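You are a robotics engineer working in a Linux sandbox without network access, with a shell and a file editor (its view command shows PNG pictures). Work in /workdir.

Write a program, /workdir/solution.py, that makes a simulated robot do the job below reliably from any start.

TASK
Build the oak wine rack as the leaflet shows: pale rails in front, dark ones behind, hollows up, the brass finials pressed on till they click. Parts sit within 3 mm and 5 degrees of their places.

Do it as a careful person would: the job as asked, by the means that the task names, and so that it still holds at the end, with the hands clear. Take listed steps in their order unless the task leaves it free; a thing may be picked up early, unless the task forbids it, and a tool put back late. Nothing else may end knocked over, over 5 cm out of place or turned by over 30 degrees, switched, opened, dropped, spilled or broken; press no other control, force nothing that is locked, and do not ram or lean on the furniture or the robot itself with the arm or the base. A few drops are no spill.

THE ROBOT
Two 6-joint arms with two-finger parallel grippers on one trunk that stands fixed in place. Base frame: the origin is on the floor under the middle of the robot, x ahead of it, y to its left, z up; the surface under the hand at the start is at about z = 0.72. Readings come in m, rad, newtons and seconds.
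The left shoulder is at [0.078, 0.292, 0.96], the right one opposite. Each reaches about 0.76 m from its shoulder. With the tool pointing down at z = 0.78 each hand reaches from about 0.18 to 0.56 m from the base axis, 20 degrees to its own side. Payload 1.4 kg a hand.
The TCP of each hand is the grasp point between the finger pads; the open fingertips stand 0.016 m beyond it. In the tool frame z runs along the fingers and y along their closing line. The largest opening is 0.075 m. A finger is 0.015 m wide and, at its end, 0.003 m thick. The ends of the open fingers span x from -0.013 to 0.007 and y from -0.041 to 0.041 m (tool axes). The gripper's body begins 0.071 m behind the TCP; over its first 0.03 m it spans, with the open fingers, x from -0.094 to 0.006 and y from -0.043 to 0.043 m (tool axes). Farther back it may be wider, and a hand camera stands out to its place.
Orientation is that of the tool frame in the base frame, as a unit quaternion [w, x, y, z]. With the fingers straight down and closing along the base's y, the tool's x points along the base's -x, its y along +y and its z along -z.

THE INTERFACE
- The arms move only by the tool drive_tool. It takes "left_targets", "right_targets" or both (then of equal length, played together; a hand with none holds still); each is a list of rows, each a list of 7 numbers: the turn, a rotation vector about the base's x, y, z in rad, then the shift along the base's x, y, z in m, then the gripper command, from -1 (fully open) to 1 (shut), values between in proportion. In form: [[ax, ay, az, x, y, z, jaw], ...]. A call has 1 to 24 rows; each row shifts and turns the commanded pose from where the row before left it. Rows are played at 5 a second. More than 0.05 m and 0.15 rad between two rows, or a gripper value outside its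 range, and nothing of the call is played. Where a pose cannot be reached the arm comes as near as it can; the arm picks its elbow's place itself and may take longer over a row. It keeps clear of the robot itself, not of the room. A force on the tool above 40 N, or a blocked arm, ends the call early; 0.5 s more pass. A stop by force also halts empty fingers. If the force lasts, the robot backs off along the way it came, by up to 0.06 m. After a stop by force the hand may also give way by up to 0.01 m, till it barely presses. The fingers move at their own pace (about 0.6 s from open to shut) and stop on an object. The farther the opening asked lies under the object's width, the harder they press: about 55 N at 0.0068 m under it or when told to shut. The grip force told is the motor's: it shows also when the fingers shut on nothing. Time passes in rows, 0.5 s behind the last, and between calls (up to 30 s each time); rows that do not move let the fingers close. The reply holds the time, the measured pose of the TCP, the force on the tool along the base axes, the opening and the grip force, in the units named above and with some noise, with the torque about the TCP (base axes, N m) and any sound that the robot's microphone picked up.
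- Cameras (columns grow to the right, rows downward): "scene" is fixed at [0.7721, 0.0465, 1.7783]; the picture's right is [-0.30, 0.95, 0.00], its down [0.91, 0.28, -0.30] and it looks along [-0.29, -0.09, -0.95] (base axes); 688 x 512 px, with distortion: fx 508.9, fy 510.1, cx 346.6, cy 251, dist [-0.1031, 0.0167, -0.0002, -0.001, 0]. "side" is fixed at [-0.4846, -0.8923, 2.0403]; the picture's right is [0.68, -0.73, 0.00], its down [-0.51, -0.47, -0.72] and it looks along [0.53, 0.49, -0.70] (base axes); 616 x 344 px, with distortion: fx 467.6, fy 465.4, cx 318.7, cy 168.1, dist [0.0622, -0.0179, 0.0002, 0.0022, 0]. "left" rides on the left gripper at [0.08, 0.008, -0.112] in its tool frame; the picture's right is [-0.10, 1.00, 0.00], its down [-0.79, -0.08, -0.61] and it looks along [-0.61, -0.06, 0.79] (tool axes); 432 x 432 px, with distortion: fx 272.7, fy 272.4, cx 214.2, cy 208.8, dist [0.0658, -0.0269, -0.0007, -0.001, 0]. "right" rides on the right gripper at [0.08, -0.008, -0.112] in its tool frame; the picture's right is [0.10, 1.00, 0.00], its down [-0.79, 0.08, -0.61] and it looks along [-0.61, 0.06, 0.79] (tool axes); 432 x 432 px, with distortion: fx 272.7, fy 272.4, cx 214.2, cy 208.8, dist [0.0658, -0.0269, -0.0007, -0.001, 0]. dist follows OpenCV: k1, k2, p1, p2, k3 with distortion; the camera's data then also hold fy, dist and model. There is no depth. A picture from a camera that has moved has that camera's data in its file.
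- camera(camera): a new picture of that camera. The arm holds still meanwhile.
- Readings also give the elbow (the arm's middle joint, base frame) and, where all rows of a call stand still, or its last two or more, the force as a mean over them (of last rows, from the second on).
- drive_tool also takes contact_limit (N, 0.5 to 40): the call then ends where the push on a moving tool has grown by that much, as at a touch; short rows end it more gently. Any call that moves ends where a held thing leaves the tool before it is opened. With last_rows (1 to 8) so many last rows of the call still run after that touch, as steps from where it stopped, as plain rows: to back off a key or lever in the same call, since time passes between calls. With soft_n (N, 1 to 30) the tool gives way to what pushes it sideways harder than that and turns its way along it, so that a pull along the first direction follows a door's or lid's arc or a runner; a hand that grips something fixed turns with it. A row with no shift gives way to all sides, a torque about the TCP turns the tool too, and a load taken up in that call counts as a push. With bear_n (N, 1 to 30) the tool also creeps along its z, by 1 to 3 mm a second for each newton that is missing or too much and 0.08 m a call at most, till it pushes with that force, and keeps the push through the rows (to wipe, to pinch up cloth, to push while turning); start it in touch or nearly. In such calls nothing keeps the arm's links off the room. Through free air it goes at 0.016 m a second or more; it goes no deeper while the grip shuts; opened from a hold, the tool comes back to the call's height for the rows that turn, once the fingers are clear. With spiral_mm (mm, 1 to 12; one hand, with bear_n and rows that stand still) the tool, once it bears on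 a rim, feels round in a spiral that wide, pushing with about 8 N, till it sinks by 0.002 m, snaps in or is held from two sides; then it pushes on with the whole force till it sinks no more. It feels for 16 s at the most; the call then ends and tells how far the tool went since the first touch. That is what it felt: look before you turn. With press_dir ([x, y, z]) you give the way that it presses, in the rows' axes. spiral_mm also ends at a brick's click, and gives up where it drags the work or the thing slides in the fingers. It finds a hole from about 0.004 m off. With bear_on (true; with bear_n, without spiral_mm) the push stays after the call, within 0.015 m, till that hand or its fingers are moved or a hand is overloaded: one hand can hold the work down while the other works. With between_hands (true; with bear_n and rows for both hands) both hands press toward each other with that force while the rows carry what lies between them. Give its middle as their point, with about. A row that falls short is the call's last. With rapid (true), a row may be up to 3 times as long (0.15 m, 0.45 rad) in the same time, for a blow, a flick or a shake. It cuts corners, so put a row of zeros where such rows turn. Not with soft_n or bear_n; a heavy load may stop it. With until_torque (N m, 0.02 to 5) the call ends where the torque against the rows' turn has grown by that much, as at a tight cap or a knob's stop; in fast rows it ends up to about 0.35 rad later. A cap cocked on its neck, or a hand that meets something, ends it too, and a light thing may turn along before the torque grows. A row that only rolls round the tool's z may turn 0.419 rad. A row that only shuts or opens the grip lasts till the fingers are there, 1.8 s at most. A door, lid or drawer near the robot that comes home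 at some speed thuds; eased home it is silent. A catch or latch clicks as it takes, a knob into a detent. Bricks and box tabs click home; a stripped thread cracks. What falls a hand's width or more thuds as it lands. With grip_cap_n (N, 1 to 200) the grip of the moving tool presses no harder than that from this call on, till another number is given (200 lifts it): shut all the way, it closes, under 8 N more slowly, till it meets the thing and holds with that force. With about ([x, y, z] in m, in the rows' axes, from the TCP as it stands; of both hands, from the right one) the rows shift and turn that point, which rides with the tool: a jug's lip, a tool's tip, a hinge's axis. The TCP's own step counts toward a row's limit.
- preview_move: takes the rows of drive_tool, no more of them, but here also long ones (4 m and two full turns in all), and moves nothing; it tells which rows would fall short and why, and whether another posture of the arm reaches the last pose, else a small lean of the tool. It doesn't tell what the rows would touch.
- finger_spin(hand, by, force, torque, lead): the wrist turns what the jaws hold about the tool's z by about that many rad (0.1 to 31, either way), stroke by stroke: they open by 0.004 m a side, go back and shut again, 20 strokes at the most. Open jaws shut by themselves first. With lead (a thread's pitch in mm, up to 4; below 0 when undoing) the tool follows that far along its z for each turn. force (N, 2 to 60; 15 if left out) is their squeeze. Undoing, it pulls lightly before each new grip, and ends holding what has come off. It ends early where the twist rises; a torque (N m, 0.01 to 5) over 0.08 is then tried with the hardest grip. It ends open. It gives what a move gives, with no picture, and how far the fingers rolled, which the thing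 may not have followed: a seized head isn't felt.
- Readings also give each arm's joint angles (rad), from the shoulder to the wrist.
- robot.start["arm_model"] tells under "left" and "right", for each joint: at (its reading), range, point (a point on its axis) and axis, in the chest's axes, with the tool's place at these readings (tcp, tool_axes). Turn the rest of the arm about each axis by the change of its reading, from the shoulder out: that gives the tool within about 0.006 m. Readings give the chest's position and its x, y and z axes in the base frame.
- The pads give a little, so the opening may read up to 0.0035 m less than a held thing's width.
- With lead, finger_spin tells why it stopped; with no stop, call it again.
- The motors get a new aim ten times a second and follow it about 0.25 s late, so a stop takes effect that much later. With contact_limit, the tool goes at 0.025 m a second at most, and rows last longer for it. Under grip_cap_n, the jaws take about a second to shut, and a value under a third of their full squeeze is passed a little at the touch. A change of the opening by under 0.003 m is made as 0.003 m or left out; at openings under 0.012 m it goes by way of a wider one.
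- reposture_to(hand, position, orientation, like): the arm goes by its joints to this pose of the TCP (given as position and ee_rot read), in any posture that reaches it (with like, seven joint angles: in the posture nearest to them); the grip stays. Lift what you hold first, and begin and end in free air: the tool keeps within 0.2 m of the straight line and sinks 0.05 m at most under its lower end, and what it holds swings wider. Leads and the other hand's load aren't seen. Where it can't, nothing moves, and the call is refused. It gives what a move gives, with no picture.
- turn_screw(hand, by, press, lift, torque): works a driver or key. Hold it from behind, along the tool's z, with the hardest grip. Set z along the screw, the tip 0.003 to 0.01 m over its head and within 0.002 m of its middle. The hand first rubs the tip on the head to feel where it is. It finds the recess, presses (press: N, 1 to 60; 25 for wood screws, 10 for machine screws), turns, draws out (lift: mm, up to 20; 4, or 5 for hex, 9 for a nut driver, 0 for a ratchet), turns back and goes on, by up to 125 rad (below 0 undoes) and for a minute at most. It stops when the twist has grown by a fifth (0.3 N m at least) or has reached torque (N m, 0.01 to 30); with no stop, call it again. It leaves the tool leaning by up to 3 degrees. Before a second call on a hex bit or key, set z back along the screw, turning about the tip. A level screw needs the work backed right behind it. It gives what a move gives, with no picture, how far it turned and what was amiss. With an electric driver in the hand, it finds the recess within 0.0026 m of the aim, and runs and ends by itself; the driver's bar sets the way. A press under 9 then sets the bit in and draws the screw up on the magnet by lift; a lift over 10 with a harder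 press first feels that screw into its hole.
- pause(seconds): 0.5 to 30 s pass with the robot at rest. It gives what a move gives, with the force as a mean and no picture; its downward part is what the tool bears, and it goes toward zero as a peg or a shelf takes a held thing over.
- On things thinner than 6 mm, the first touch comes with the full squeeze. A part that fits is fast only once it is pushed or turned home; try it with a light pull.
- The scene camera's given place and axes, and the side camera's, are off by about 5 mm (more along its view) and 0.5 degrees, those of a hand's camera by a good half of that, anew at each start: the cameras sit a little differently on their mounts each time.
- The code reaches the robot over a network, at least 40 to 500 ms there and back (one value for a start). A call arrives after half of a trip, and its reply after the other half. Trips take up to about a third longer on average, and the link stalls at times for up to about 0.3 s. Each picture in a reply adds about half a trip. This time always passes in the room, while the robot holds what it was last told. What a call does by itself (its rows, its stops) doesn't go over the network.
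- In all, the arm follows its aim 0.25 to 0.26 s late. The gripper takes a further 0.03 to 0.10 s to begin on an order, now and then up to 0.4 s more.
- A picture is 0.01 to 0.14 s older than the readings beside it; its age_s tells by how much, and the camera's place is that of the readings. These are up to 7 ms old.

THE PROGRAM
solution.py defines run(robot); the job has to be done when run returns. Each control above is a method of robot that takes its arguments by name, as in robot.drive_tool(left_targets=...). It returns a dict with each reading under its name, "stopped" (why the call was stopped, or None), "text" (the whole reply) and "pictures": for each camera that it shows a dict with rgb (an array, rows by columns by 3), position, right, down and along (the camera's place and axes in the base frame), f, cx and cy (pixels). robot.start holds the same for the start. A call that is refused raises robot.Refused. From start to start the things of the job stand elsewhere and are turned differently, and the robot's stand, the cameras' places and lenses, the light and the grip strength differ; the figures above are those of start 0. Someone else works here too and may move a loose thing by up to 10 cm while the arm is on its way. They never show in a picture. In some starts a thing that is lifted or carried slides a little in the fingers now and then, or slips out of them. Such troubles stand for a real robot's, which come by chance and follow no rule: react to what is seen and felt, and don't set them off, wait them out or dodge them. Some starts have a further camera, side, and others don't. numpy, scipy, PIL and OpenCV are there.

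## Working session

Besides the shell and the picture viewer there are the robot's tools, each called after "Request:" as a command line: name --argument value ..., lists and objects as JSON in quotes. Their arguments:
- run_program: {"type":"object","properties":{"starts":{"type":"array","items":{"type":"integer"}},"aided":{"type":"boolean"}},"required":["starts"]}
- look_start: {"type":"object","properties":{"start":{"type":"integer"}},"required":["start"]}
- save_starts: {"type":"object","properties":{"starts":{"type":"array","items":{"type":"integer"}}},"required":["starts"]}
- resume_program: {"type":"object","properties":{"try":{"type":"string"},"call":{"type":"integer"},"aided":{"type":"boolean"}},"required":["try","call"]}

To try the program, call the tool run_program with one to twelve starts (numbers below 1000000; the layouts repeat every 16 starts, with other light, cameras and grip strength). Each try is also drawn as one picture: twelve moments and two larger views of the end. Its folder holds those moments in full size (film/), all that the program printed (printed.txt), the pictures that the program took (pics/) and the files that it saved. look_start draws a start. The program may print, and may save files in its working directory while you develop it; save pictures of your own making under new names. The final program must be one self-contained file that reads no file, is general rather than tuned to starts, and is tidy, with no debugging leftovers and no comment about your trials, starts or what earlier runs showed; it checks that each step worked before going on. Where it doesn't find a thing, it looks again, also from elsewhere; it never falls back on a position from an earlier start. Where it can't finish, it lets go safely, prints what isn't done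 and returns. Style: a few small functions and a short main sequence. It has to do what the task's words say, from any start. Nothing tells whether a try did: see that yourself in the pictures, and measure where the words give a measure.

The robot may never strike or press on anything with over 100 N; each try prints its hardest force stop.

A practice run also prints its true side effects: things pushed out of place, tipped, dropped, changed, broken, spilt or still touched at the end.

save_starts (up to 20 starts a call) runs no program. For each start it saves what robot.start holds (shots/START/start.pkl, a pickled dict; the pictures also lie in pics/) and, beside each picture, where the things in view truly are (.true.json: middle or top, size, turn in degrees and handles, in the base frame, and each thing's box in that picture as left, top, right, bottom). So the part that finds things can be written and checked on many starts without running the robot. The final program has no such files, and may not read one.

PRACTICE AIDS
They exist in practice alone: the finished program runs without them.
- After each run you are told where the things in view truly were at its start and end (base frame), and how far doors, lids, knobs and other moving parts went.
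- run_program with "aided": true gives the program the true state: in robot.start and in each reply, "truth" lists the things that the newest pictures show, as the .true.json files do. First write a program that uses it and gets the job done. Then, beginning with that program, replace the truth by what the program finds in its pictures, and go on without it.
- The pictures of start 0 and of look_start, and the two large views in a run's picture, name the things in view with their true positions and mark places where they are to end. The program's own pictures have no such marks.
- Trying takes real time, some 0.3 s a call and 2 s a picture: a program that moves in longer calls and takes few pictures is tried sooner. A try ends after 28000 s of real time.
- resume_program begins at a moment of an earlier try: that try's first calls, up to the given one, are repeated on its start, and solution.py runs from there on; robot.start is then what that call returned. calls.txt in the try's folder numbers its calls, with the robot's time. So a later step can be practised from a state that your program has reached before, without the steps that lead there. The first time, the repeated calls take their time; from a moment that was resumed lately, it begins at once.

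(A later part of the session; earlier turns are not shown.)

```bash
cd /workdir && ls && wc -l src/*.py && cat src/a_geom.py src/b_shapes.py src/c_vision.py
```

```text
__pycache__
build.py
cols.pkl
dev.py
dev0.py
dry.py
dv.py
e1.py
e2.py
e3.py
e4.py
ed.py
eps.py
exp_direct.py
exp_drop.py
exp_full.py
exp_press.py
fits.pkl
fits2.pkl
full_dev.py
geo_fit.py
kin0.py
lib.py
lib0.py
lv.py
mont.py
pics
runs
shots
solution.py
src
src_023
src_old
start0
t1.py
t10.py
t11.py
t12.py
t13.py
t14.py
t15.py
t16.py
t17.py
t18.py
t19.py
t2.py
t20.py
t21.py
t22.py
t23.py
t24.py
t25.py
t26.py
t27.py
t28.py
t29.py
t3.py
t30.py
t31.py
t32.py
t33.py
t34.py
t35.py
t36.py
t37.py
t38.py
t39.py
t4.py
t40.py
t41.py
t42.py
t43.py
t44.py
t5.py
t6.py
t7.py
t8.py
t9.py
v
    71 src/a_geom.py
   224 src/b_shapes.py
   194 src/c_vision.py
   129 src/d_belief.py
    44 src/e_kit.py
    97 src/f_body.py
   122 src/g_arm.py
   281 src/h_rig.py
   225 src/h_search.py
   164 src/i_plan.py
   287 src/j_skills.py
   305 src/k_job.py
  2143 total
"""Builds the oak wine rack: three tiers of rails on posts, two side ties and four finials.

The arms are soft and their readings are some degrees off, so every pose comes from the pictures:
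a model of the kit is fitted to the edges that the cameras show, and the same fit calibrates the arms.
"""
import contextlib
import functools
import itertools
import operator
from dataclasses import dataclass, field, replace

import cv2
import numpy as np
from scipy.spatial import ConvexHull, cKDTree
from scipy.spatial.transform import Rotation

# ---------------------------------------------------------------- geometry

X, Y, Z = np.eye(3)
DOWN = np.diag([-1.0, 1.0, -1.0])
MM, DEG = 0.001, np.pi / 180
first, cost_of, score_of = operator.itemgetter(0), operator.attrgetter("cost"), operator.attrgetter("score")


def unit(v):
    return v / (np.linalg.norm(v, axis=-1, keepdims=True) + 1e-12)


def turn(w):
    """Rotation matrix of a rotation vector."""
    return cv2.Rodrigues(np.asarray(w, float))[0]


def turn_of(R):
    """Rotation vector of a rotation matrix."""
    return Rotation.from_matrix(R).as_rotvec()


def pose(p=(0, 0, 0), R=np.eye(3)):
    T = np.eye(4)
    T[:3, :3], T[:3, 3] = R, p
    return T


def inv(T):
    return pose(-T[:3, :3].T @ T[:3, 3], T[:3, :3].T)


def apply(T, points):
    return np.asarray(points, float) @ T[:3, :3].T + T[:3, 3]


def carry(poses, points):
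    """The points as each of the poses places them, in one list."""
    return (points @ poses[:, :3, :3].transpose(0, 2, 1) + poses[:, None, :3, 3]).reshape(-1, 3)


def nudge(T, step):
    """T shifted by step[:3] and turned by step[3:] about its own origin, in outer axes."""
    return pose(T[:3, 3] + step[:3], turn(step[3:]) @ T[:3, :3])


def gap(A, B):
    """The step that nudges pose B onto pose A."""
    return np.r_[A[:3, 3] - B[:3, 3], turn_of(A[:3, :3] @ B[:3, :3].T)]


def spread(shift, angle, R=np.eye(3)):
    """Covariance of a pose from its deviations along and about the axes R."""
    both = np.kron(np.eye(2), R)
    return both @ np.diag(np.r_[np.ones(3) * shift, np.ones(3) * angle] ** 2) @ both.T
# ---------------------------------------------------------------- shapes

PALETTE = {"grey": (140, 140, 135), "green": (112, 132, 72), "pale": (240, 198, 150), "dark": (150, 98, 66),
           "oak": (215, 145, 78), "brass": (225, 180, 75), "table": (212, 178, 125), "hole": (45, 30, 15),
           "black": (45, 43, 43)}


def line(a, b):
    return np.linspace(a, b, max(3, int(np.linalg.norm(np.subtract(b, a)) / MM + 0.37)))


def ring(centre, u, v):
    angle = np.linspace(0, 2 * np.pi, max(24, int(2 * np.pi * np.linalg.norm(u) / MM)))[:, None]
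    return centre + np.cos(angle) * u + np.sin(angle) * v


def beads(lines):
    """Rows of point, step to the next point and number on its polyline."""
    rows = [np.c_[(p[1:] + p[:-1]) / 2, np.diff(p, axis=0), np.arange(len(p) - 1) - len(p) // 2] for p in lines]
    return np.vstack(rows + [np.zeros((0, 7))])


class Solid:
    """The space within some planes and, if it has a radius, round a centre or an axis; less its cuts."""

    def __init__(self, corners, colour, planes=np.zeros((0, 4)), radius=0.0, axis=np.zeros(3), creases=(), cuts=()):
        self.corners, self.colour, self.planes, self.cuts = np.asarray(corners, float), colour, planes, cuts
        self.radius, self.axis, self.creases = radius, axis, creases
        self.centre = (self.corners.min(0) + self.corners.max(0)) / 2
        self.reach = np.linalg.norm(self.corners - self.centre, axis=1).max()
        self.radial = np.eye(3) - np.outer(axis, axis)

    def span(self, origin, rays):
        """Where each ray enters and leaves, and the normal where it enters."""
        near, far, normal = np.full(len(rays), -9.0), np.full(len(rays), 9.0), np.zeros_like(rays)
        if self.radius:
            d, c = rays @ self.radial, (origin - self.centre) @ self.radial
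            a, b = (d * d).sum(1) + 1e-12, d @ c
            disc = b * b - a * (c @ c - self.radius ** 2)
            root = np.sqrt(np.maximum(disc, 0))
            near, far = (-b - root) / a, np.where(disc > 0, (root - b) / a, -9.0)
            normal = (c + near[:, None] * d) / self.radius
        if len(self.planes):
            facing = rays @ self.planes[:, :3].T + 1e-12
            t = -(self.planes[:, :3] @ origin + self.planes[:, 3]) / facing
            enter = np.where(facing < 0, t, -9.0)
            normal = np.where(enter.max(1, keepdims=True) > near[:, None], self.planes[enter.argmax(1), :3], normal)
            near, far = np.maximum(near, enter.max(1)), np.minimum(far, np.where(facing > 0, t, 9.0).min(1))
        return near, far, normal

    def hit(self, origin, rays):
        """Distance, normal and colour of the first surface on each ray."""
        near, far, normal = self.span(origin, rays)
        colour = np.tile(np.array(PALETTE[self.colour], float), (len(rays), 1))
        for cut in self.cuts:
            enter, leave, _ = cut.span(origin, rays)
            inside = (enter < near + 1e-5) & (near < leave)
            near = np.where(inside, leave + 1e-5, near)
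            normal[inside] = unit((cut.centre - origin - near[inside, None] * rays[inside]) @ cut.radial)
            colour[inside] = PALETTE[cut.colour]
        return np.where((near < far) & (near > 0), near, np.inf), normal, colour

    def distance(self, points):
        """How far each point is outside at least, cuts aside; below zero inside."""
        outside = self.planes[:, :3] @ points.T + self.planes[:, 3:]
        if self.radius:
            outside = np.vstack([outside, np.linalg.norm(self.radial @ (points - self.centre).T, axis=0) - self.radius])
        if self.radius or len(self.planes) == 6:
            return np.minimum(outside.max(0), 0) + np.linalg.norm(np.maximum(outside, 0), axis=0)
        return outside.max(0)

    def room(self, points, radii, enough):
        """The least room between the solid and balls round the points, if that is less than enough."""
        rooms = self.distance(points) - radii
        for cut in self.cuts if rooms.min() < enough else ():
            rooms = np.maximum(rooms, -cut.distance(points) - radii)
        return rooms.min()

    def hull_points(self):
        if self.axis.any():
            return np.vstack([crease[::4] for crease in self.creases])
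        if self.radius:
            directions = [d for d in itertools.product((-1, 0, 1), repeat=3) if any(d)]
            return self.centre + self.radius * unit(np.array(directions))
        return self.corners

    def outline(self, eye):
        """The rounded edges as seen from eye, as polylines."""
        sight = (eye - self.centre) @ self.radial
        out, ratio = unit(sight), min(self.radius / (np.linalg.norm(sight) + 1e-9), 0.99)
        foot, width = self.centre + self.radius * ratio * out, self.radius * np.sqrt(1 - ratio ** 2)
        u = unit(np.cross(out, self.axis + [1e-6, 2e-6, 3e-6]))
        if not self.axis.any():
            return [ring(foot, width * u, width * np.cross(out, u))]
        along = self.axis * np.ptp(self.corners @ self.axis) / 2
        return [line(foot + s * width * u - along, foot + s * width * u + along) for s in (-1, 1)]


def convex(corners, colour, cuts=()):
    hull = ConvexHull(corners)
    creases = [line(*hull.points[np.delete(face, k)]) for i, face in enumerate(hull.simplices)
               for k, j in enumerate(hull.neighbors[i])
               if j > i and hull.equations[i, :3] @ hull.equations[j, :3] < 0.999]
    planes = np.unique(hull.equations.round(7) + 0.0, axis=0)
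    return Solid(corners, colour, planes, creases=creases, cuts=cuts)


def box(x, y, z, colour, cuts=()):
    """A box between pairs of bounds, in mm."""
    return convex(np.array(list(itertools.product(x, y, z))) * MM, colour, cuts)


def rod(a, b, radius, colour="hole", cuts=()):
    """A cylinder along one of the axes, from a to b, in mm."""
    a, b, radius = np.array(a) * MM, np.array(b) * MM, radius * MM
    axis = unit(b - a)
    u, v = np.roll(axis, 1) * radius, np.roll(axis, 2) * radius
    corners = [end + s * u + t * v for end in (a, b) for s in (-1, 1) for t in (-1, 1)]
    planes = np.array([[*-axis, axis @ a], [*axis, -axis @ b]])
    return Solid(corners, colour, planes, radius, axis, [ring(a, u, v), ring(b, u, v)], cuts)


def ball(centre, radius, colour, top=None):
    """A ball, in mm, with its top cut flat if that is given."""
    centre, radius = np.array(centre) * MM, radius * MM
    corners = centre + radius * np.vstack([np.eye(3), -np.eye(3)])
    if top is None:
        return Solid(corners, colour, radius=radius)
    flat = np.sqrt(radius ** 2 - (top * MM - centre[2]) ** 2)
    return Solid(corners, colour, np.array([[*Z, -top * MM]]), radius, creases=[ring(Z * top * MM, X * flat, Y * flat)])


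class Shape:
    """A union of solids."""

    def __init__(self, solids, lines=()):
        self.solids = solids
        edges = [beads(lines)]
        for solid in solids:
            own = beads(solid.creases)
            for cut in solid.cuts:
                rim = beads(cut.creases)
                own = np.vstack([own[cut.distance(own[:, :3]) > 1e-5], rim[solid.distance(rim[:, :3]) < 1e-5]])
            edges.append(own)
        self.edges = np.vstack(edges)
        self.lows, self.highs = (np.array([f(solid.corners, 0) for solid in solids]) for f in (np.min, np.max))
        self.bounds = np.array(list(itertools.product(*zip(self.lows.min(0), self.highs.max(0)))))

    def edges_from(self, eye):
        rounded = [(solid, beads(solid.outline(eye))) for solid in self.solids if solid.radius]
        return np.vstack([self.edges] + [rows[solid.distance(rows[:, :3]) < 1e-4] for solid, rows in rounded])

    def distance(self, points):
        return np.min([solid.distance(points) for solid in self.solids], 0)

    def skin(self):
        """Points on the surface, some 7 mm apart; cuts aside."""
        corners, faces = [], []
        for solid in self.solids:
            hull = ConvexHull(solid.hull_points())
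            corners.append(hull.points)
            for face in hull.points[hull.simplices]:
                n = int(np.ptp(face, axis=0).max() / (4 * MM)) + 1
                faces.append(np.array([(i, j, n - i - j) for i in range(n + 1) for j in range(n + 1 - i)]) / n @ face)
        points = np.vstack(corners + [self.edges[:, :3]] + faces)
        points = points[self.distance(points) > -0.5 * MM]
        return points[np.unique(np.floor(points / (9 * MM)), axis=0, return_index=True)[1]]


def spine(shape, pitch):
    """Points along the middle of a shape."""
    low, high = shape.bounds[0], shape.bounds[-1]
    half = np.eye(3)[np.argmax(high - low)] * ((high - low).max() / 2 - 0.007)
    return (low + high) / 2 + np.linspace(-half, half, int(2 * half.max() / pitch) + 2)


@dataclass(eq=False)
class Thing:
    kind: str
    shape: Shape
    pose: np.ndarray = field(default_factory=pose)
    berth: float = 0.0
    as_read: bool = False


def cast(things, origin, rays):
    """Distance, index of the thing, normal and colour of what each ray meets first."""
    dist, index = np.full(len(rays), np.inf), np.full(len(rays), -1)
    normal, colour = np.zeros_like(rays), np.zeros_like(rays)
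    for i, thing in enumerate(things):
        T = thing.pose
        R = T[:3, :3]
        eye, local = apply(inv(T), origin), rays @ R
        for solid in thing.shape.solids:
            sight = solid.centre - eye
            slack = sight @ sight - solid.reach ** 2
            close = np.flatnonzero(local @ sight > (np.sqrt(slack) if slack > 0 else -9))
            if len(close):
                t, n, c = solid.hit(eye, local[close])
                nearer = t < dist[close]
                k = close[nearer]
                dist[k], index[k], normal[k], colour[k] = t[nearer], i, n[nearer] @ R.T, c[nearer]
    return dist, index, normal, colour


def clearance(things, points, radii=0.0, enough=0.02):
    """The least room between the things and balls of these radii round the points, up to enough."""
    least, radii = enough, np.broadcast_to(radii, len(points))
    columns, widest = np.ascontiguousarray(points.T), radii.max()
    lowest, highest = columns.min(1), columns.max(1)
    for thing in things:
        T, slack = thing.pose, widest + max(least, 0) + thing.berth
        corners = apply(T, thing.shape.bounds)
        low, high = corners.min(0) - slack, corners.max(0) + slack
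        if (low > highest).any() or (high < lowest).any():
            continue
        near = np.flatnonzero(((columns > low[:, None]) & (columns < high[:, None])).all(0))
        if len(near):
            local, shape = T[:3, :3].T @ (columns[:, near] - T[:3, 3:]), thing.shape
            overlap = (shape.lows - slack < local.max(1)).all(1) & (shape.highs + slack > local.min(1)).all(1)
            for k in np.flatnonzero(overlap):
                least = min(least, shape.solids[k].room(local.T, radii[near] + thing.berth, least))
    return least
# ---------------------------------------------------------------- pictures

TO_FEATURES = np.array([[0.2, 0.3, 0.1], [1.1, -1.1, 0.0], [0.0, 0.8, -0.8]], np.float32)
LIGHT = np.array([0.1, 0.0, 0.4])
SEEMING = np.array([0.2, 0.2, 0.4])
FINGER_RIM = np.array([[6.1, 0, 13.9], [6.1, 2.4, 13.9], [6.1, 7.2, -12.5], [6.1, 25.1, -56.1]]) * MM


class View:
    """One picture with its lens and the pose of its camera."""

    def __init__(self, picture, camera=None):
        self.rgb, self.camera = np.asarray(picture["rgb"]), camera
        self.focal = np.array([picture["f"], picture.get("fy", picture["f"])])
        self.centre = np.array([picture["cx"], picture["cy"]])
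        self.dist = np.array(picture.get("dist", np.zeros(5)), float)
        axes = np.array([picture["right"], picture["down"], picture["along"]], float).T
        self.pose = pose(picture["position"], Rotation.from_matrix(axes).as_matrix())
        self.features = self.rgb.astype(np.float32) @ TO_FEATURES.T
        self.free = np.ones(self.rgb.shape[:2], np.uint8)

    def project(self, points):
        """Pixels of points in the base frame; far off the picture for those out of sight."""
        p = apply(inv(self.pose), points)
        x, y = (p[:, :2] / np.maximum(p[:, 2:], 1e-4)).T
        k1, k2, p1, p2, k3 = self.dist
        r2 = np.minimum(x * x + y * y, 1.5)
        k = 1 + r2 * (k1 + r2 * (k2 + r2 * k3))
        bent = np.c_[x * k + 2 * p1 * x * y + p2 * (r2 + 2 * x * x), y * k + p1 * (r2 + 2 * y * y) + 2 * p2 * x * y]
        return np.where(p[:, 2:] > 0.01, np.clip(bent, -9, 9), 9) * self.focal + self.centre

    def rays(self, pixels):
        if not len(pixels):
            return np.zeros((0, 3))
        flat = cv2.undistortPoints(((pixels - self.centre) / self.focal)[:, None], np.eye(3), self.dist)[:, 0]
        return unit(np.c_[flat, np.ones(len(flat))]) @ self.pose[:3, :3].T

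    def sample(self, image, pixels):
        pixels = pixels.astype(np.float32)
        return cv2.remap(image, pixels[..., 0], pixels[..., 1], cv2.INTER_LINEAR, borderMode=cv2.BORDER_REPLICATE)

    def shows(self, pixels, border=4):
        size = np.array(self.free.shape[::-1])
        inside = ((pixels > border) & (pixels < size - 1 - border)).all(1)
        u, v = np.clip(pixels, 0, size - 1).round().astype(int).T
        return inside & (self.free[v, u] > 0)

    def blot(self, image, things, colour=None):
        """Zero what the things, or their solids of one colour, may cover, with some pixels to spare."""
        for thing in things:
            T = thing.pose
            eye = apply(inv(T), self.pose[:3, 3])
            for solid in (solid for solid in thing.shape.solids if colour in (None, solid.colour)):
                is_ball = solid.radius and not solid.axis.any()
                points = apply(T, solid.outline(eye)[0][::12] if is_ball else solid.hull_points())
                points = points[apply(inv(self.pose), points)[:, 2] > 0.011]
                if len(points) > 2:
                    hull = cv2.convexHull(self.project(points).round().astype(np.int32))
                    cv2.fillConvexPoly(image, hull, 0)
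                    cv2.polylines(image, [hull], True, 0, 7)
        return image

    def expect(self, things, pixels):
        """Index of the thing, normal and colour that the model puts at each pixel."""
        _, index, normal, colour = cast(things, self.pose[:3, 3], self.rays(pixels))
        colour[index < 0], normal[index < 0] = PALETTE["table"], Z
        return index, normal, colour


def contrasts(colour, normal, backdrop, to_eye):
    """The steps of colour to expect between the two sides of edges: as they are, with glaring tops, and in the dark."""
    lit, off_mat = colour * (0.62 + normal @ LIGHT)[..., None], (colour != PALETTE["grey"]).any(-1)
    shading = (colour[0] == colour[1]).all(1, keepdims=True)
    glossy = (normal[..., 2] > 0.7) & (to_eye[:, 2] < 0.7) & off_mat
    shiny = np.where(glossy[..., None], 0.4 * lit + 140, lit)
    dim = np.where((backdrop & off_mat.all(0))[..., None], PALETTE["black"], lit)
    plain = unit(np.where(shading, colour[0], lit[1] - lit[0]) @ TO_FEATURES.T) * np.where(shading, 0.7, 1)
    glaring = np.where(glossy.any(0)[:, None], unit((shiny[1] - shiny[0]) @ TO_FEATURES.T), plain)
    shaded = np.where(shading, -plain, unit((dim[1] - dim[0]) @ TO_FEATURES.T))
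    return np.stack([plain, glaring, shaded], 2)


class Edges:
    """Points on the model's edges that a view should show, and where it does show them."""

    def __init__(self, view, things, spacing=3.0, others=()):
        self.view, self.things, eye, scene = view, things, view.pose[:3, 3], [*things, *others]
        rows = [t.shape.edges_from(apply(inv(t.pose), eye)) for t in things]
        owner = np.concatenate([np.full(len(r), i) for i, r in enumerate(rows)])
        points = np.vstack([apply(t.pose, r[:, :3]) for t, r in zip(things, rows)])
        steps = np.vstack([r[:, 3:6] @ t.pose[:3, :3].T for t, r in zip(things, rows)])
        rows = np.vstack(rows)
        pixels = view.project(points)
        along = view.project(points + steps) - pixels
        stride = 2 ** np.clip(np.round(np.log2(spacing / (np.linalg.norm(along, axis=1) + 1e-6))), 0, 9)
        keep = np.flatnonzero(view.shows(pixels) & (rows[:, 6] % stride == 0))
        sight = points[keep] - eye
        keep = keep[cast(scene, eye, unit(sight))[0] > np.linalg.norm(sight, axis=1) - 0.002]
        across = unit(along[keep]) @ [[0, 1], [-1, 0]]
        sides = view.expect(scene, np.vstack([pixels[keep] + s * across for s in (-1.5, 1.5)]))
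        index, normal, colour = (np.stack(np.split(a, 2)) for a in sides)
        own, shading = (index == owner[keep]) * 1.0, (colour[0] == colour[1]).all(1)
        real = own.any(0) & ~(shading & ((normal[0] * normal[1]).sum(1) > 0.75))
        self.contrasts = contrasts(colour, normal, index < 0, unit(eye - points[keep]))[real]
        self.local, self.owner, self.across = rows[keep[real], :3], owner[keep[real]], across[real]
        self.shading, self.outward = shading[real], (own[0] - own[1])[real]
        self.found = self.weight = self.reach = None

    def points(self):
        poses = np.array([thing.pose for thing in self.things])[self.owner]
        return np.einsum("nij,nj->ni", poses[:, :3, :3], self.local) + poses[:, :3, 3]

    def owned_by(self, thing):
        return np.array([thing in (None, other) for other in self.things])[self.owner]

    def rise(self, steps):
        """How much of each step of colour is of an expected kind."""
        return (steps @ self.contrasts).max(2)

    def search(self, reach):
        """Find across each edge, within its reach in pixels, the step of colour that the model expects."""
        start = self.view.project(self.points())
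        self.found, self.weight, self.reach = start, np.zeros(len(start)), reach * np.ones(len(start))
        if not len(start):
            return
        offsets = np.arange(-int(self.reach.max()) - 2, int(self.reach.max()) + 2.1, 0.5)
        pixels = start[:, None] + offsets[:, None] * self.across[:, None]
        along = (self.across @ [[0, 1], [-1, 0]])[:, None]
        profile = sum(self.view.sample(self.view.features, pixels + s * along) for s in (-1, 0, 1)) / 3
        slope, offsets = profile[:, 4:] - profile[:, :-4], offsets[2:-2]
        rise = self.rise(slope)
        agree = np.clip(rise / (np.linalg.norm(slope, axis=2) + 1), 0, 1)
        peak = (rise[:, 1:-1] >= rise[:, :-2]) & (rise[:, 1:-1] > rise[:, 2:])
        far = np.abs(offsets) / self.reach[:, None]
        score = np.where(peak, (rise * agree ** 2 * np.exp(-0.5 * far ** 2) * (far < 1.2))[:, 1:-1], 0)
        rows, k = np.arange(len(start)), score.argmax(1) + 1
        before, best, after = (rise[rows, k + s] for s in (-1, 0, 1))
        shift = offsets[k] + 0.25 * (after - before) / np.maximum(2 * best - before - after, 1e-3)
        good = (score.max(1) > 2.5) & (agree[rows, k] > 0.45)
        self.found = start + np.where(good, shift, 0)[:, None] * self.across
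        self.weight = np.where(good & self.view.shows(self.found, 2), np.clip(best / 20, 0, 1), 0)

    def misfit(self):
        """Pixels by which each edge was found off the model."""
        return ((self.found - self.view.project(self.points())) * self.across).sum(1)

    def hits(self):
        return (self.weight > 0) & (np.abs(self.misfit()) < 1.2)

    def slopes(self, direction):
        """Pixels by which each point moves in its direction as each number in the belief changes."""
        points, view = self.points(), self.view
        p = apply(inv(view.pose), points)
        a = direction * view.focal / p[:, 2:]
        slope = np.c_[a, -(a * p[:, :2]).sum(1) / p[:, 2]] @ view.pose[:3, :3].T
        relative = np.array([thing.motion() for thing in self.things]) - view.camera.motion()
        return np.einsum("ni,nij->nj", np.c_[slope, np.cross(points, slope)], relative[self.owner])

    def evidence(self, J, left):
        """The normal equations of what is left of the misfit; each thing may seem a bit shifted or swollen."""
        w = self.weight / (self.reach ** 2 / 4 + 2 * left ** 2)
        A = np.c_[J, left]
        total = (A.T * w) @ A
        for own in self.owner == np.unique(self.owner)[:, None]:
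            N = np.c_[self.across, self.outward][own]
            B = (N.T * w[own]) @ A[own]
            total -= B.T @ np.linalg.solve((N.T * w[own]) @ N + np.diag(SEEMING ** -2), B)
        return total

    def votes(self, steps, blur):
        """How much contrast the edges would lie on after each of these steps of the belief."""
        if not len(self.owner):
            return np.zeros(len(steps))
        shifts = np.stack([self.slopes(axis) @ steps.T for axis in np.eye(2)], -1)
        pixels, side = self.view.project(self.points())[:, None] + shifts, 1.2 * blur * self.across[:, None]
        image = cv2.GaussianBlur(self.view.features, (0, 0), blur)
        step = self.view.sample(image, pixels + side) - self.view.sample(image, pixels - side)
        rise = self.rise(step)
        return np.clip(rise * np.abs(rise) / (np.linalg.norm(step, axis=2) + 1) / 20, -0.5, 1).sum(0)


class FingerEdges(Edges):
    """The outer edges of the dark fingers in their own camera's view."""

    def __init__(self, view, arm):
        corners = FINGER_RIM + Y * arm.opening / 2
        shares = [np.linspace(0.4, 0.6, 3), np.linspace(0.08, 0.92, 14), np.linspace(0.08, 0.85, 22)]
        rows = np.array([[*(a + (b - a) * share), *unit(b - a) * MM]
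                         for a, b, some in zip(corners, corners[1:], shares) for share in some])
        rows = np.vstack([rows, rows * [1, -1, 1, -1, 1, -1]])
        self.view, self.things, self.local, self.owner = view, [arm], rows[:, :3], np.zeros(len(rows), int)
        along = view.project(apply(arm.pose, rows[:, :3] + rows[:, 3:])) - view.project(self.points())
        self.across, self.contrasts = unit(along) @ [[0, -1], [1, 0]], np.tile([[1.0], [0.1], [0.1]], (len(rows), 1, 1))
        self.shading, self.outward = np.zeros(len(rows), bool), np.zeros(len(rows))
```

```bash
cd /workdir && cat src/d_belief.py src/e_kit.py src/f_body.py src/g_arm.py
```

```text
# ---------------------------------------------------------------- estimation

AGREED = 0.5


class Belief:
    """One Gaussian over everything that the pictures correct, six numbers to a slot."""

    def __init__(self, slots):
        self.mean, self.cov, self.used = np.zeros(6 * slots), np.zeros((6 * slots, 6 * slots)), 0

    def slot(self, cov):
        self.used += 6
        slot = slice(self.used - 6, self.used)
        self.fade(slot, 0, cov)
        return slot

    def fade(self, slot, keep, cov):
        """Keep only a share of what a slot has learnt, and add uncertainty."""
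        self.mean[slot] *= keep
        self.cov[slot] *= keep
        self.cov[:, slot] *= keep
        self.cov[slot, slot] += cov

    def fix(self, slot):
        """Take a slot as exact from now on, and all else relative to it."""
        self.cov = self.cov - self.cov[:, slot] @ np.linalg.pinv(self.cov[slot, slot], 1e-9) @ self.cov[slot]


class Frame:
    """A thing or camera with an uncertain pose, at rest or riding on a carrier."""

    def __init__(self, belief, guess, cov, carrier=None, kind=None, shape=None):
        self.belief, self.kind, self.shape, self.slot = belief, kind, shape, belief.slot(cov)
        self.guess, self.carrier = guess, carrier

    def reset(self, guess, cov, carrier=None):
        self.belief.fade(self.slot, 0, cov)
        self.guess, self.carrier = guess, carrier

    def loosen(self, cov):
        self.belief.fade(self.slot, 1, cov)

    @property
    def local(self):
        return nudge(self.guess, self.belief.mean[self.slot])

    @property
    def pose(self):
        return self.carrier.pose @ self.local if self.carrier else self.local

    def motion(self):
        """The frame's twist about the origin for a change of each number in the belief."""
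        twists = self.carrier.motion() if self.carrier else np.zeros((6, len(self.belief.mean)))
        R = self.carrier.pose[:3, :3] if self.carrier else np.eye(3)
        twists[:, self.slot] = np.block([[R, np.cross(self.pose[:3, 3], R.T).T], [0 * R, R]])
        return twists


def fit(belief, views, trace, reaches, start=0.0):
    """Correct the belief, beginning start away from it, till the model's edges lie on those in the views."""
    prior, cov = belief.mean, belief.cov
    belief.mean = prior + start
    for reach in reaches:
        for view in views:
            view.pose = view.camera.pose
        edges = [trace(view, 5 if reach > 5 else 3) for view in views]
        slopes = [e.slopes(e.across) for e in edges]
        for e, J in zip(edges, slopes):
            e.search(np.minimum(reach, 2 + 3 * np.sqrt(np.abs(((J @ cov) * J).sum(1)))))
        misfits, begun = [e.misfit() for e in edges], belief.mean
        for _ in range(4):
            moved = belief.mean - begun
            total = sum(e.evidence(J, misfit - J @ moved) for e, J, misfit in zip(edges, slopes, misfits))
            H, pull = total[:-1, :-1], total[:-1, -1]
            posterior = np.linalg.solve(np.eye(len(H)) + cov @ H, cov)
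            belief.mean = prior + posterior @ (pull + H @ (belief.mean - prior))
    belief.cov = (posterior + posterior.T) / 2
    for view in views:
        view.pose = view.camera.pose
    return edges


def support(edges, thing=None, enough=20):
    """The share of a thing's edges between colours that was found in place, or None if few were in view."""
    hits = np.concatenate([e.hits()[e.owned_by(thing) & ~e.shading] for e in edges])
    return hits.mean() if len(hits) >= enough else None


def supports(edges, things=()):
    """The support of each view and each of these things, as far as it can be told."""
    shares = [support([e]) for e in edges] + [support(edges, thing) for thing in things]
    return [share for share in shares if share is not None]


def rough_step(belief, views, things, random):
    """A step of the belief, within its uncertainty, that brings the model near the edges in the views."""
    edges = [Edges(view, things, 10) for view in views]
    values, vectors = np.linalg.eigh(belief.cov)
    steps = np.zeros((1, len(values)))
    for size, blur in ((1, 5), (0.4, 3.5), (0.2, 2.5)):
        noise = (random.normal(size=(800, len(values))) * np.sqrt(np.abs(values))) @ vectors.T
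        steps = np.vstack([steps, steps[np.arange(800) % len(steps)] + size * noise])
        steps = steps[np.argsort(-sum(e.votes(steps, blur) for e in edges))[:8]]
    return steps[0]


def best_fit(belief, views, things, watched=(), doubts=(), tries=4):
    """Fit, and again with growing doubts about some slots while a view or a watched thing agrees badly."""
    mean, cov, results = belief.mean, belief.cov, []
    random = np.random.default_rng(0)
    for k in range(tries):
        belief.mean, belief.cov = mean.copy(), cov.copy()
        for slot, doubt in doubts:
            belief.fade(slot, 1, k ** 2 * doubt)
        for view in views:
            view.pose = view.camera.pose
        start = rough_step(belief, views, things, random) if k else 0.0
        edges = fit(belief, views, lambda view, spacing: Edges(view, things, spacing), (12, 7, 4, 2.5, 2), start)
        shares = supports(edges, watched)
        results.append((np.mean(shares or [0]) - 0.015 * k, belief.mean, belief.cov, edges))
        if min(shares, default=1) > 0.65:
            break
    _, belief.mean, belief.cov, edges = max(results, key=first)
    if min(supports(edges), default=0) < AGREED:
        belief.mean, belief.cov = mean, cov
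    for view in views:
        view.pose = view.camera.pose
    return edges
# ---------------------------------------------------------------- the kit (mm, from the leaflet)

PEGS = [(x, y) for x in (80, -80) for y in (110, -110)]


def peg(x, y, foot, top, colour):
    return [rod((x, y, foot), (x, y, top - 2), 5, colour), rod((x, y, top - 2), (x, y, top), 3, colour)]


def base_shape():
    """The mat with the jig, the base board and its dowels; the origin is on the mat under the board's middle."""
    solids = [box((-210, 120), (-374, 374), (-18, 0), "grey"), box((-99.7, 99.7), (-124.7, 124.7), (0, 15.8), "green")]
    for s in (-1, 1):
        solids += [box((s * 101, s * 110), (-14, 14), (0, 8), "pale"),
                   box((-14, 14), (s * 126, s * 135), (0, 8), "pale")]
        for t in (-1, 1):
            solids += peg(s * 80, t * 110, 15.8, 58, "pale")
            solids += [box((s * 101, s * 110), (t * 101, t * 135), (0, 8), "pale"),
                       box((s * 76, s * 101), (t * 126, t * 135), (0, 8), "pale"),
                       box((-183, -143), (s * 110 + t * 46, s * 110 + t * 54), (0, 9), "pale")]
    return Shape(solids)


def rail_shape(colour, half):
    radius = (half ** 2 + 12 ** 2) / 24
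    cuts = [rod((s * 110, 0, -12), (s * 110, 0, 12), 5.5) for s in (-1, 1)]
    cuts += [rod((s * 48, -12, radius), (s * 48, 12, radius), radius, colour) for s in (-1, 1)]
    lips = [line(np.array([x, -12, 12]) * MM, np.array([x, 12, 12]) * MM)
            for s in (-1, 1) for x in (s * 48 - half, s * 48 + half)]
    return Shape([box((-125, 125), (-12, 12), (-12, 12), colour, cuts)], lips)


BASE = base_shape()
SHAPES = {
    "pale rail": rail_shape("pale", 16.25),
    "dark rail": rail_shape("dark", 28.6),
    "post": Shape([rod((0, 0, -34), (0, 0, 34), 12, "oak", [rod((0, 0, -34), (0, 0, -14), 5.5)]),
                   *peg(0, 0, 34, 76, "oak")]),
    "tie": Shape([box((-92, 92), (-12, 12), (-4, 4), "green", [rod((x, 0, -4), (x, 0, 4), 5.5) for x in (-80, 80)])]),
    "finial": Shape([rod((0, 0, -15), (0, 0, -4.5), 11, "brass", [rod((0, 0, -15), (0, 0, -5), 5.3)]),
                     rod((0, 0, -4.5), (0, 0, 0.5), 6.5, "brass"), ball((0, 0, 5.5), 10.5, "brass", top=13.3)]),
}
COUNTS = {"dark rail": 3, "pale rail": 3, "post": 8, "tie": 2, "finial": 4}
WEIGHTS = {"pale rail": 0.8, "dark rail": 0.8, "post": 0.2, "tie": 0.2, "finial": 0.3}
# ---------------------------------------------------------------- the robot's body

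AXES = np.array([Z, Y, Y, Y, Z, X])
LINKS = np.array([[20, 0, 0], [0, 0, 264], [245, 0, 60], [74, 0, 0], [0, 0, 0], [166.3, 0, -44]]) * MM
TOOL = np.array([-Z, Y, X]).T
LIMITS = np.array([[-2.5, -1.53, -1.33, -1.535, -1.535, -2.059], [2.5, 2.05, 1.48, 1.535, 1.535, 2.059]])
PLAY = np.array([3.5, 1, 1, 1, 2.5, 1.5]) * 1e-3
BALLS = np.array([(1, 0, 0, z, 38) for z in (0, 55, 110, 165, 215)] + [(2, 0, 0, 0, 52), (2, 35, 0, 45, 45)]
                 + [(2, x, 0, 60, 36) for x in (85, 125, 165, 205)]
                 + [(3, 0, 0, 0, 44), (3, 40, 0, 30, 35), (3, 74, 0, 62, 40), (4, 0, 0, 0, 40), (4, 40, 0, 0, 36)]
                 + [(6, 84, 0, -116, 22), (6, 56, 0, -108, 12), (6, 38, 0, -106, 12), (6, 20, 0, -106, 12)])
KNUCKLE = [(6.5, 0, -12), (-28, 0, -12), (6.5, 7.5, -12), (-28, 7.5, -12)]
FINGER = [[(6.5, 0, 16), (-7, 0, 16), (6.5, 3, 16), (-7, 3, 16), *KNUCKLE],
          [*KNUCKLE, (6.5, 25, -56), (-70, 25, -56), (6.5, 0, -75), (-72, 0, -75), (6.5, 25, -75), (-72, 25, -75)]]


def link_poses(q):
    """The poses of the six links and the tool at rows of joint angles, seen from the arm's foot."""
    q = np.atleast_2d(q)
    poses, R, p = np.tile(np.eye(4), (7, len(q), 1, 1)), np.eye(3), np.zeros(3)
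    for i, axis in enumerate(AXES):
        R = R @ Rotation.from_rotvec(q[:, i, None] * axis).as_matrix()
        poses[i, :, :3, :3], poses[i, :, :3, 3] = R, p
        p = p + R @ LINKS[i]
    poses[6, :, :3, :3], poses[6, :, :3, 3] = R @ TOOL, p
    return poses


def jacobian(links, point):
    """Shift of a point that rides with the tool, and its turn, per radian of each joint."""
    axes = np.einsum("nij,nj->ni", links[:6, :3, :3], AXES)
    return np.c_[np.cross(axes, point - links[:6, :3, 3]), axes].T


def solve_joints(tools):
    """Rows of joint angles for tool poses seen from the arm's foot; NaN out of reach."""
    R = tools[..., :3, :3] @ TOOL.T
    x, y, z = np.moveaxis(tools[..., :3, 3] - R @ LINKS[5], -1, 0)
    swing = np.arctan2(y, x)
    c, s = np.cos(swing)[..., None], np.sin(swing)[..., None]
    ahead, side = c * R[..., 0, :] + s * R[..., 1, :], c * R[..., 1, :] - s * R[..., 0, :]
    pitch, yaw = np.arctan2(-R[..., 2, 0], ahead[..., 0]), np.arcsin(np.clip(side[..., 0], -1, 1))
    x, z = np.hypot(x, y) - LINKS[0, 0] - LINKS[3, 0] * np.cos(pitch), z + LINKS[3, 0] * np.sin(pitch)
    upper, fore = LINKS[1, 2], np.linalg.norm(LINKS[2])
    with np.errstate(invalid="ignore"):
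        bend = np.arccos((x * x + z * z - upper ** 2 - fore ** 2) / (2 * upper * fore))
    shoulder = np.arctan2(x, z) - np.arctan2(fore * np.sin(bend), upper + fore * np.cos(bend))
    elbow = bend - np.arctan2(LINKS[2, 0], LINKS[2, 2])
    roll = np.arctan2(-side[..., 2], side[..., 1])
    return np.stack([swing, shoulder, elbow, pitch - shoulder - elbow, yaw, roll], -1)


def gravity(q):
    """Roughly the torque of the arm's weight on each joint, in shares of its largest."""
    upper, fore, pitch = (q[..., 1:k].sum(-1) for k in (2, 3, 4))
    wrist = np.cos(pitch) * (0.5 + 0.5 * np.cos(q[..., 4]))
    elbow = 0.7 * np.cos(fore - 0.24) + 0.3 * wrist
    yaw = -np.sin(pitch) * np.sin(q[..., 4])
    return np.stack([0 * upper, 0.55 * np.sin(upper) + 0.45 * elbow, elbow, wrist, yaw, 0 * upper], -1)


def margin(q):
    """How far rows of joint angles are from the nearest limit."""
    return np.nan_to_num(np.minimum(q - LIMITS[0], LIMITS[1] - q).min(-1), nan=-9.0)


@functools.lru_cache(None)
def jaw_shape(opening):
    """The gripper at an opening in mm, in the tool's frame."""
    fingers = [convex((piece + Y * opening / 2) * [MM, s * MM, MM], "black") for piece in FINGER for s in (-1, 1)]
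    return Shape(fingers + [box((-94, 6), (-43, 43), (-101, -63), "black")])


@functools.lru_cache(None)
def hand_points(opening):
    """Rows of centre and radius for balls that outline the gripper and its camera."""
    jaws = jaw_shape(opening)
    points = np.vstack([jaws.skin[jaws.skin[:, 2] > -0.1], *[solid.corners for solid in jaws.solids]])
    return np.vstack([np.c_[points, np.zeros(len(points))], BALLS[BALLS[:, 0] == 6, 1:] * MM])


LINK_SHAPES = {i: Shape([ball(row[1:4], row[4], "black") for row in BALLS if row[0] == i]) for i in (1, 2, 3, 4, 6)}
UPPER_ARM = Thing("arm", LINK_SHAPES[1], berth=0.02)
ARM_BALLS = BALLS[(BALLS[:, 0] < 6) & ((BALLS[:, 0] > 1) | (BALLS[:, 3] > 100))]
LAG = np.array([4.5, 18, 11, 9, 9, 5]) * 1e-3
JERK = np.array([1.2, 3, 3, 2.5, 2, 2]) * 1e-3
STIFFNESS = np.array([80, 80, 80, 10, 10, 10])
DRIFT = np.array([2, 2, 2, 3, 3, 3]) * 1e-3
SAG = np.array([0, 1, 1, 1, 0.5, 0]) * DEG
STAND = Shape([box((-100, 158), (-450, 450), (-140, -70), "black"), rod((-45, 0, -900), (-45, 0, 650), 50, "black"),
               ball((0, 0, 560), 100, "black"), *[rod((60, y, -70), (60, y, 10), 50, "black") for y in (-300, 300)]])


def arm_centres(links):
    """The centres of the balls that outline the arm, for each row of link poses, in one list."""
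    centres = np.c_[ARM_BALLS[:, 1:4] * MM, np.ones(len(ARM_BALLS))]
    return np.einsum("bnij,bj->nbi", links[ARM_BALLS[:, 0]], centres).reshape(-1, 4)[:, :3]
# ---------------------------------------------------------------- one arm


def read_pose(reply, side):
    w, x, y, z = reply[side + "_ee_rot"]
    return pose(reply[side + "_position"], Rotation.from_quat([x, y, z, w]).as_matrix())


class Arm:
    """What is known of one arm: its command, its reading, and how both differ from the truth."""

    def __init__(self, belief, start, side):
        self.belief, self.side, self.sign = belief, side, 1 if side == "left" else -1
        model = start["arm_model"][side]
        self.foot = pose(np.round(start["chest position"], 3) + np.multiply(model["point"][0], (1, 1, 0)))
        self.stand = Frame(belief, self.foot, spread(13 * MM, 0.8 * DEG))
        self.offsets = belief.slot(np.eye(6) * (2 * DEG) ** 2)
        self.sag = belief.slot(np.diag(SAG ** 2))
        self.drift = belief.slot(np.diag(DRIFT ** 2))
        self.q = self.angles(model["at"])
        self.mount = inv(self.foot @ link_poses(self.q)[6, 0]) @ View(start["pictures"][side]).pose
        self.camera = Frame(belief, self.mount, spread(3 * MM, 0.3 * DEG), self)
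        self.aim, self.command, self.slack = self.q, self.q, np.zeros(6)
        self.lags, self.held, self.grip = np.array([LAG, LAG]), None, None
        self.opening = self.asked = start[side + "_gripper_width"]
        self.shunned = []

    def angles(self, reading):
        """The robot's seven joint readings as the six angles used here."""
        signs = [-self.sign, 1, 1, 1, self.sign, -self.sign]
        return (np.delete(reading, 2) - np.array([0, 0, 1, 0, 1, 0]) * np.pi / 2) * signs

    def read(self, tool, q, blur):
        """Take in a reading of the tool's pose, whose turn is rounded by blur, with rough joint angles."""
        links = self.foot @ link_poses(q)[:, 0]
        weights = 1 / np.repeat([0.08 * MM, blur], 3)
        J = jacobian(links, links[6, :3, 3]) * weights[:, None]
        q = q + np.linalg.solve(J.T @ J + np.eye(6) / 0.0006 ** 2, J.T @ (gap(tool, links[6]) * weights))
        moved = np.maximum(np.abs(q - self.q) - 0.001, 0)
        keep = np.exp(-np.linalg.norm(moved) / 2)
        self.belief.fade(self.drift, keep, np.diag((1 - keep ** 2) * DRIFT ** 2 + (0.3 * np.minimum(moved, PLAY)) ** 2))
        self.slack, self.q = np.clip(self.slack - (q - self.q), -PLAY, PLAY), q

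    def error(self, q):
        """True joint angles less the read ones."""
        mean = self.belief.mean
        return mean[self.offsets] + mean[self.sag] * gravity(q) + mean[self.drift] + self.slack

    def links(self, q):
        """True poses of the links and the tool at rows of read joint angles."""
        return self.stand.pose @ link_poses(q + self.error(q))

    @property
    def pose(self):
        return self.links(self.q)[6, 0]

    def joints_for(self, tools):
        """The readings at which the tool truly has these poses."""
        q = solve_joints(inv(self.stand.pose) @ tools)
        return q - self.error(q - self.error(q))

    def jacobian(self, point):
        return jacobian(self.links(self.q)[:, 0], point)

    def lag(self, sign):
        """How far each joint's aim must lead to turn it this way."""
        return sign * np.where(sign > 0, *self.lags)

    def learn_lags(self, before):
        """Learn from a move in free air that began at these joint angles."""
        lead, moved = self.aim - self.q, self.q - before
        for lags, sign in zip(self.lags, (1, -1)):
            slid = (sign * moved > 0.004) & (sign * lead > 0)
            lags += 0.5 * np.where(slid | (sign * lead > lags), np.clip(sign * lead, 0.3 * LAG, 2.2 * LAG) - lags, 0)

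    def strained(self):
        """Whether something holds the arm back more than its friction can; joints nearly in line wander more."""
        return (np.abs(self.aim - self.q) > (2.5 * LAG + 0.02) * max(1, -2 * self.q[2], 1.4 * abs(self.q[4]))).any()

    def effort(self, q):
        """A cost for rows of joint angles near a limit, a stretched and unsteady elbow, or where a step went wrong."""
        least, stretch = margin(q).min(-1), np.maximum(-0.7 - q[..., 2].min(-1), 0)
        cost = (np.maximum(0.35 - least, 0) / 0.3) ** 2 + (stretch / 0.18) ** 2 + 0.05 * np.abs(q[..., 0, 4:]).sum(-1)
        for posture in self.shunned:
            cost += 0.6 * np.exp(-((q - posture) ** 2).sum(-1).min(-1) / 0.3 ** 2)
        return np.where(least > 0.06, cost, np.inf)

    def brace(self, q):
        """What must be added to the aim for the soft joints to bear the load."""
        if not self.held:
            return 0
        links = self.links(q)[:, 0]
        return WEIGHTS[self.held.kind] * jacobian(links, (links[6] @ self.held.local)[:3, 3])[2] / STIFFNESS

    def motion(self):
        twists = self.stand.motion()
        twists[:, self.offsets] = twists[:, self.drift] = self.jacobian(np.zeros(3))
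        twists[:, self.sag] = twists[:, self.offsets] * gravity(self.q)
        return twists

    def body(self, q=None, as_read=False):
        """The arm's links and, last, its gripper, as things."""
        q = self.q if q is None else q
        links = (self.foot @ link_poses(q) if as_read else self.links(q))[:, 0]
        shapes = [*LINK_SHAPES.items(), (6, jaw_shape(round(self.opening / MM)))]
        return [Thing("arm", shape, links[i], 0.015 if as_read else 0.02, as_read) for i, shape in shapes]

    def bulk(self, q=None):
        """The arm as an obstacle: where it truly is, and where the robot's own guard takes it to be."""
        return self.body(q) + self.body(q, True)

    def room(self, q, opening, things, load=None, spare=0.0):
        """The least room for the arm with its load at rows of joint angles, less a spare for each row."""
        hand, spare = hand_points(round(opening / MM)), np.ones((len(np.atleast_2d(q)), 1)) * spare
        loaded = np.vstack([hand, np.pad(apply(load.local, load.shape.skin), ((0, 0), (0, 1)))]) if load else hand
        true, read, least = self.links(q), self.foot @ link_poses(q), 0.02
        for links, balls, as_read in ((true, loaded, False), (read, hand, True)):
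            some = [thing for thing in things if thing.as_read == as_read]
            least = clearance(some, arm_centres(links), (ARM_BALLS[:, 4] * MM + spare).ravel(), least)
            least = clearance(some, carry(links[6], balls[:, :3]), (balls[:, 3] + spare).ravel(), least)
        folded = carry(np.linalg.solve(read[1], read[6]), loaded[:, :3])
        return clearance([UPPER_ARM], folded, (loaded[:, 3] + spare).ravel(), least)
```

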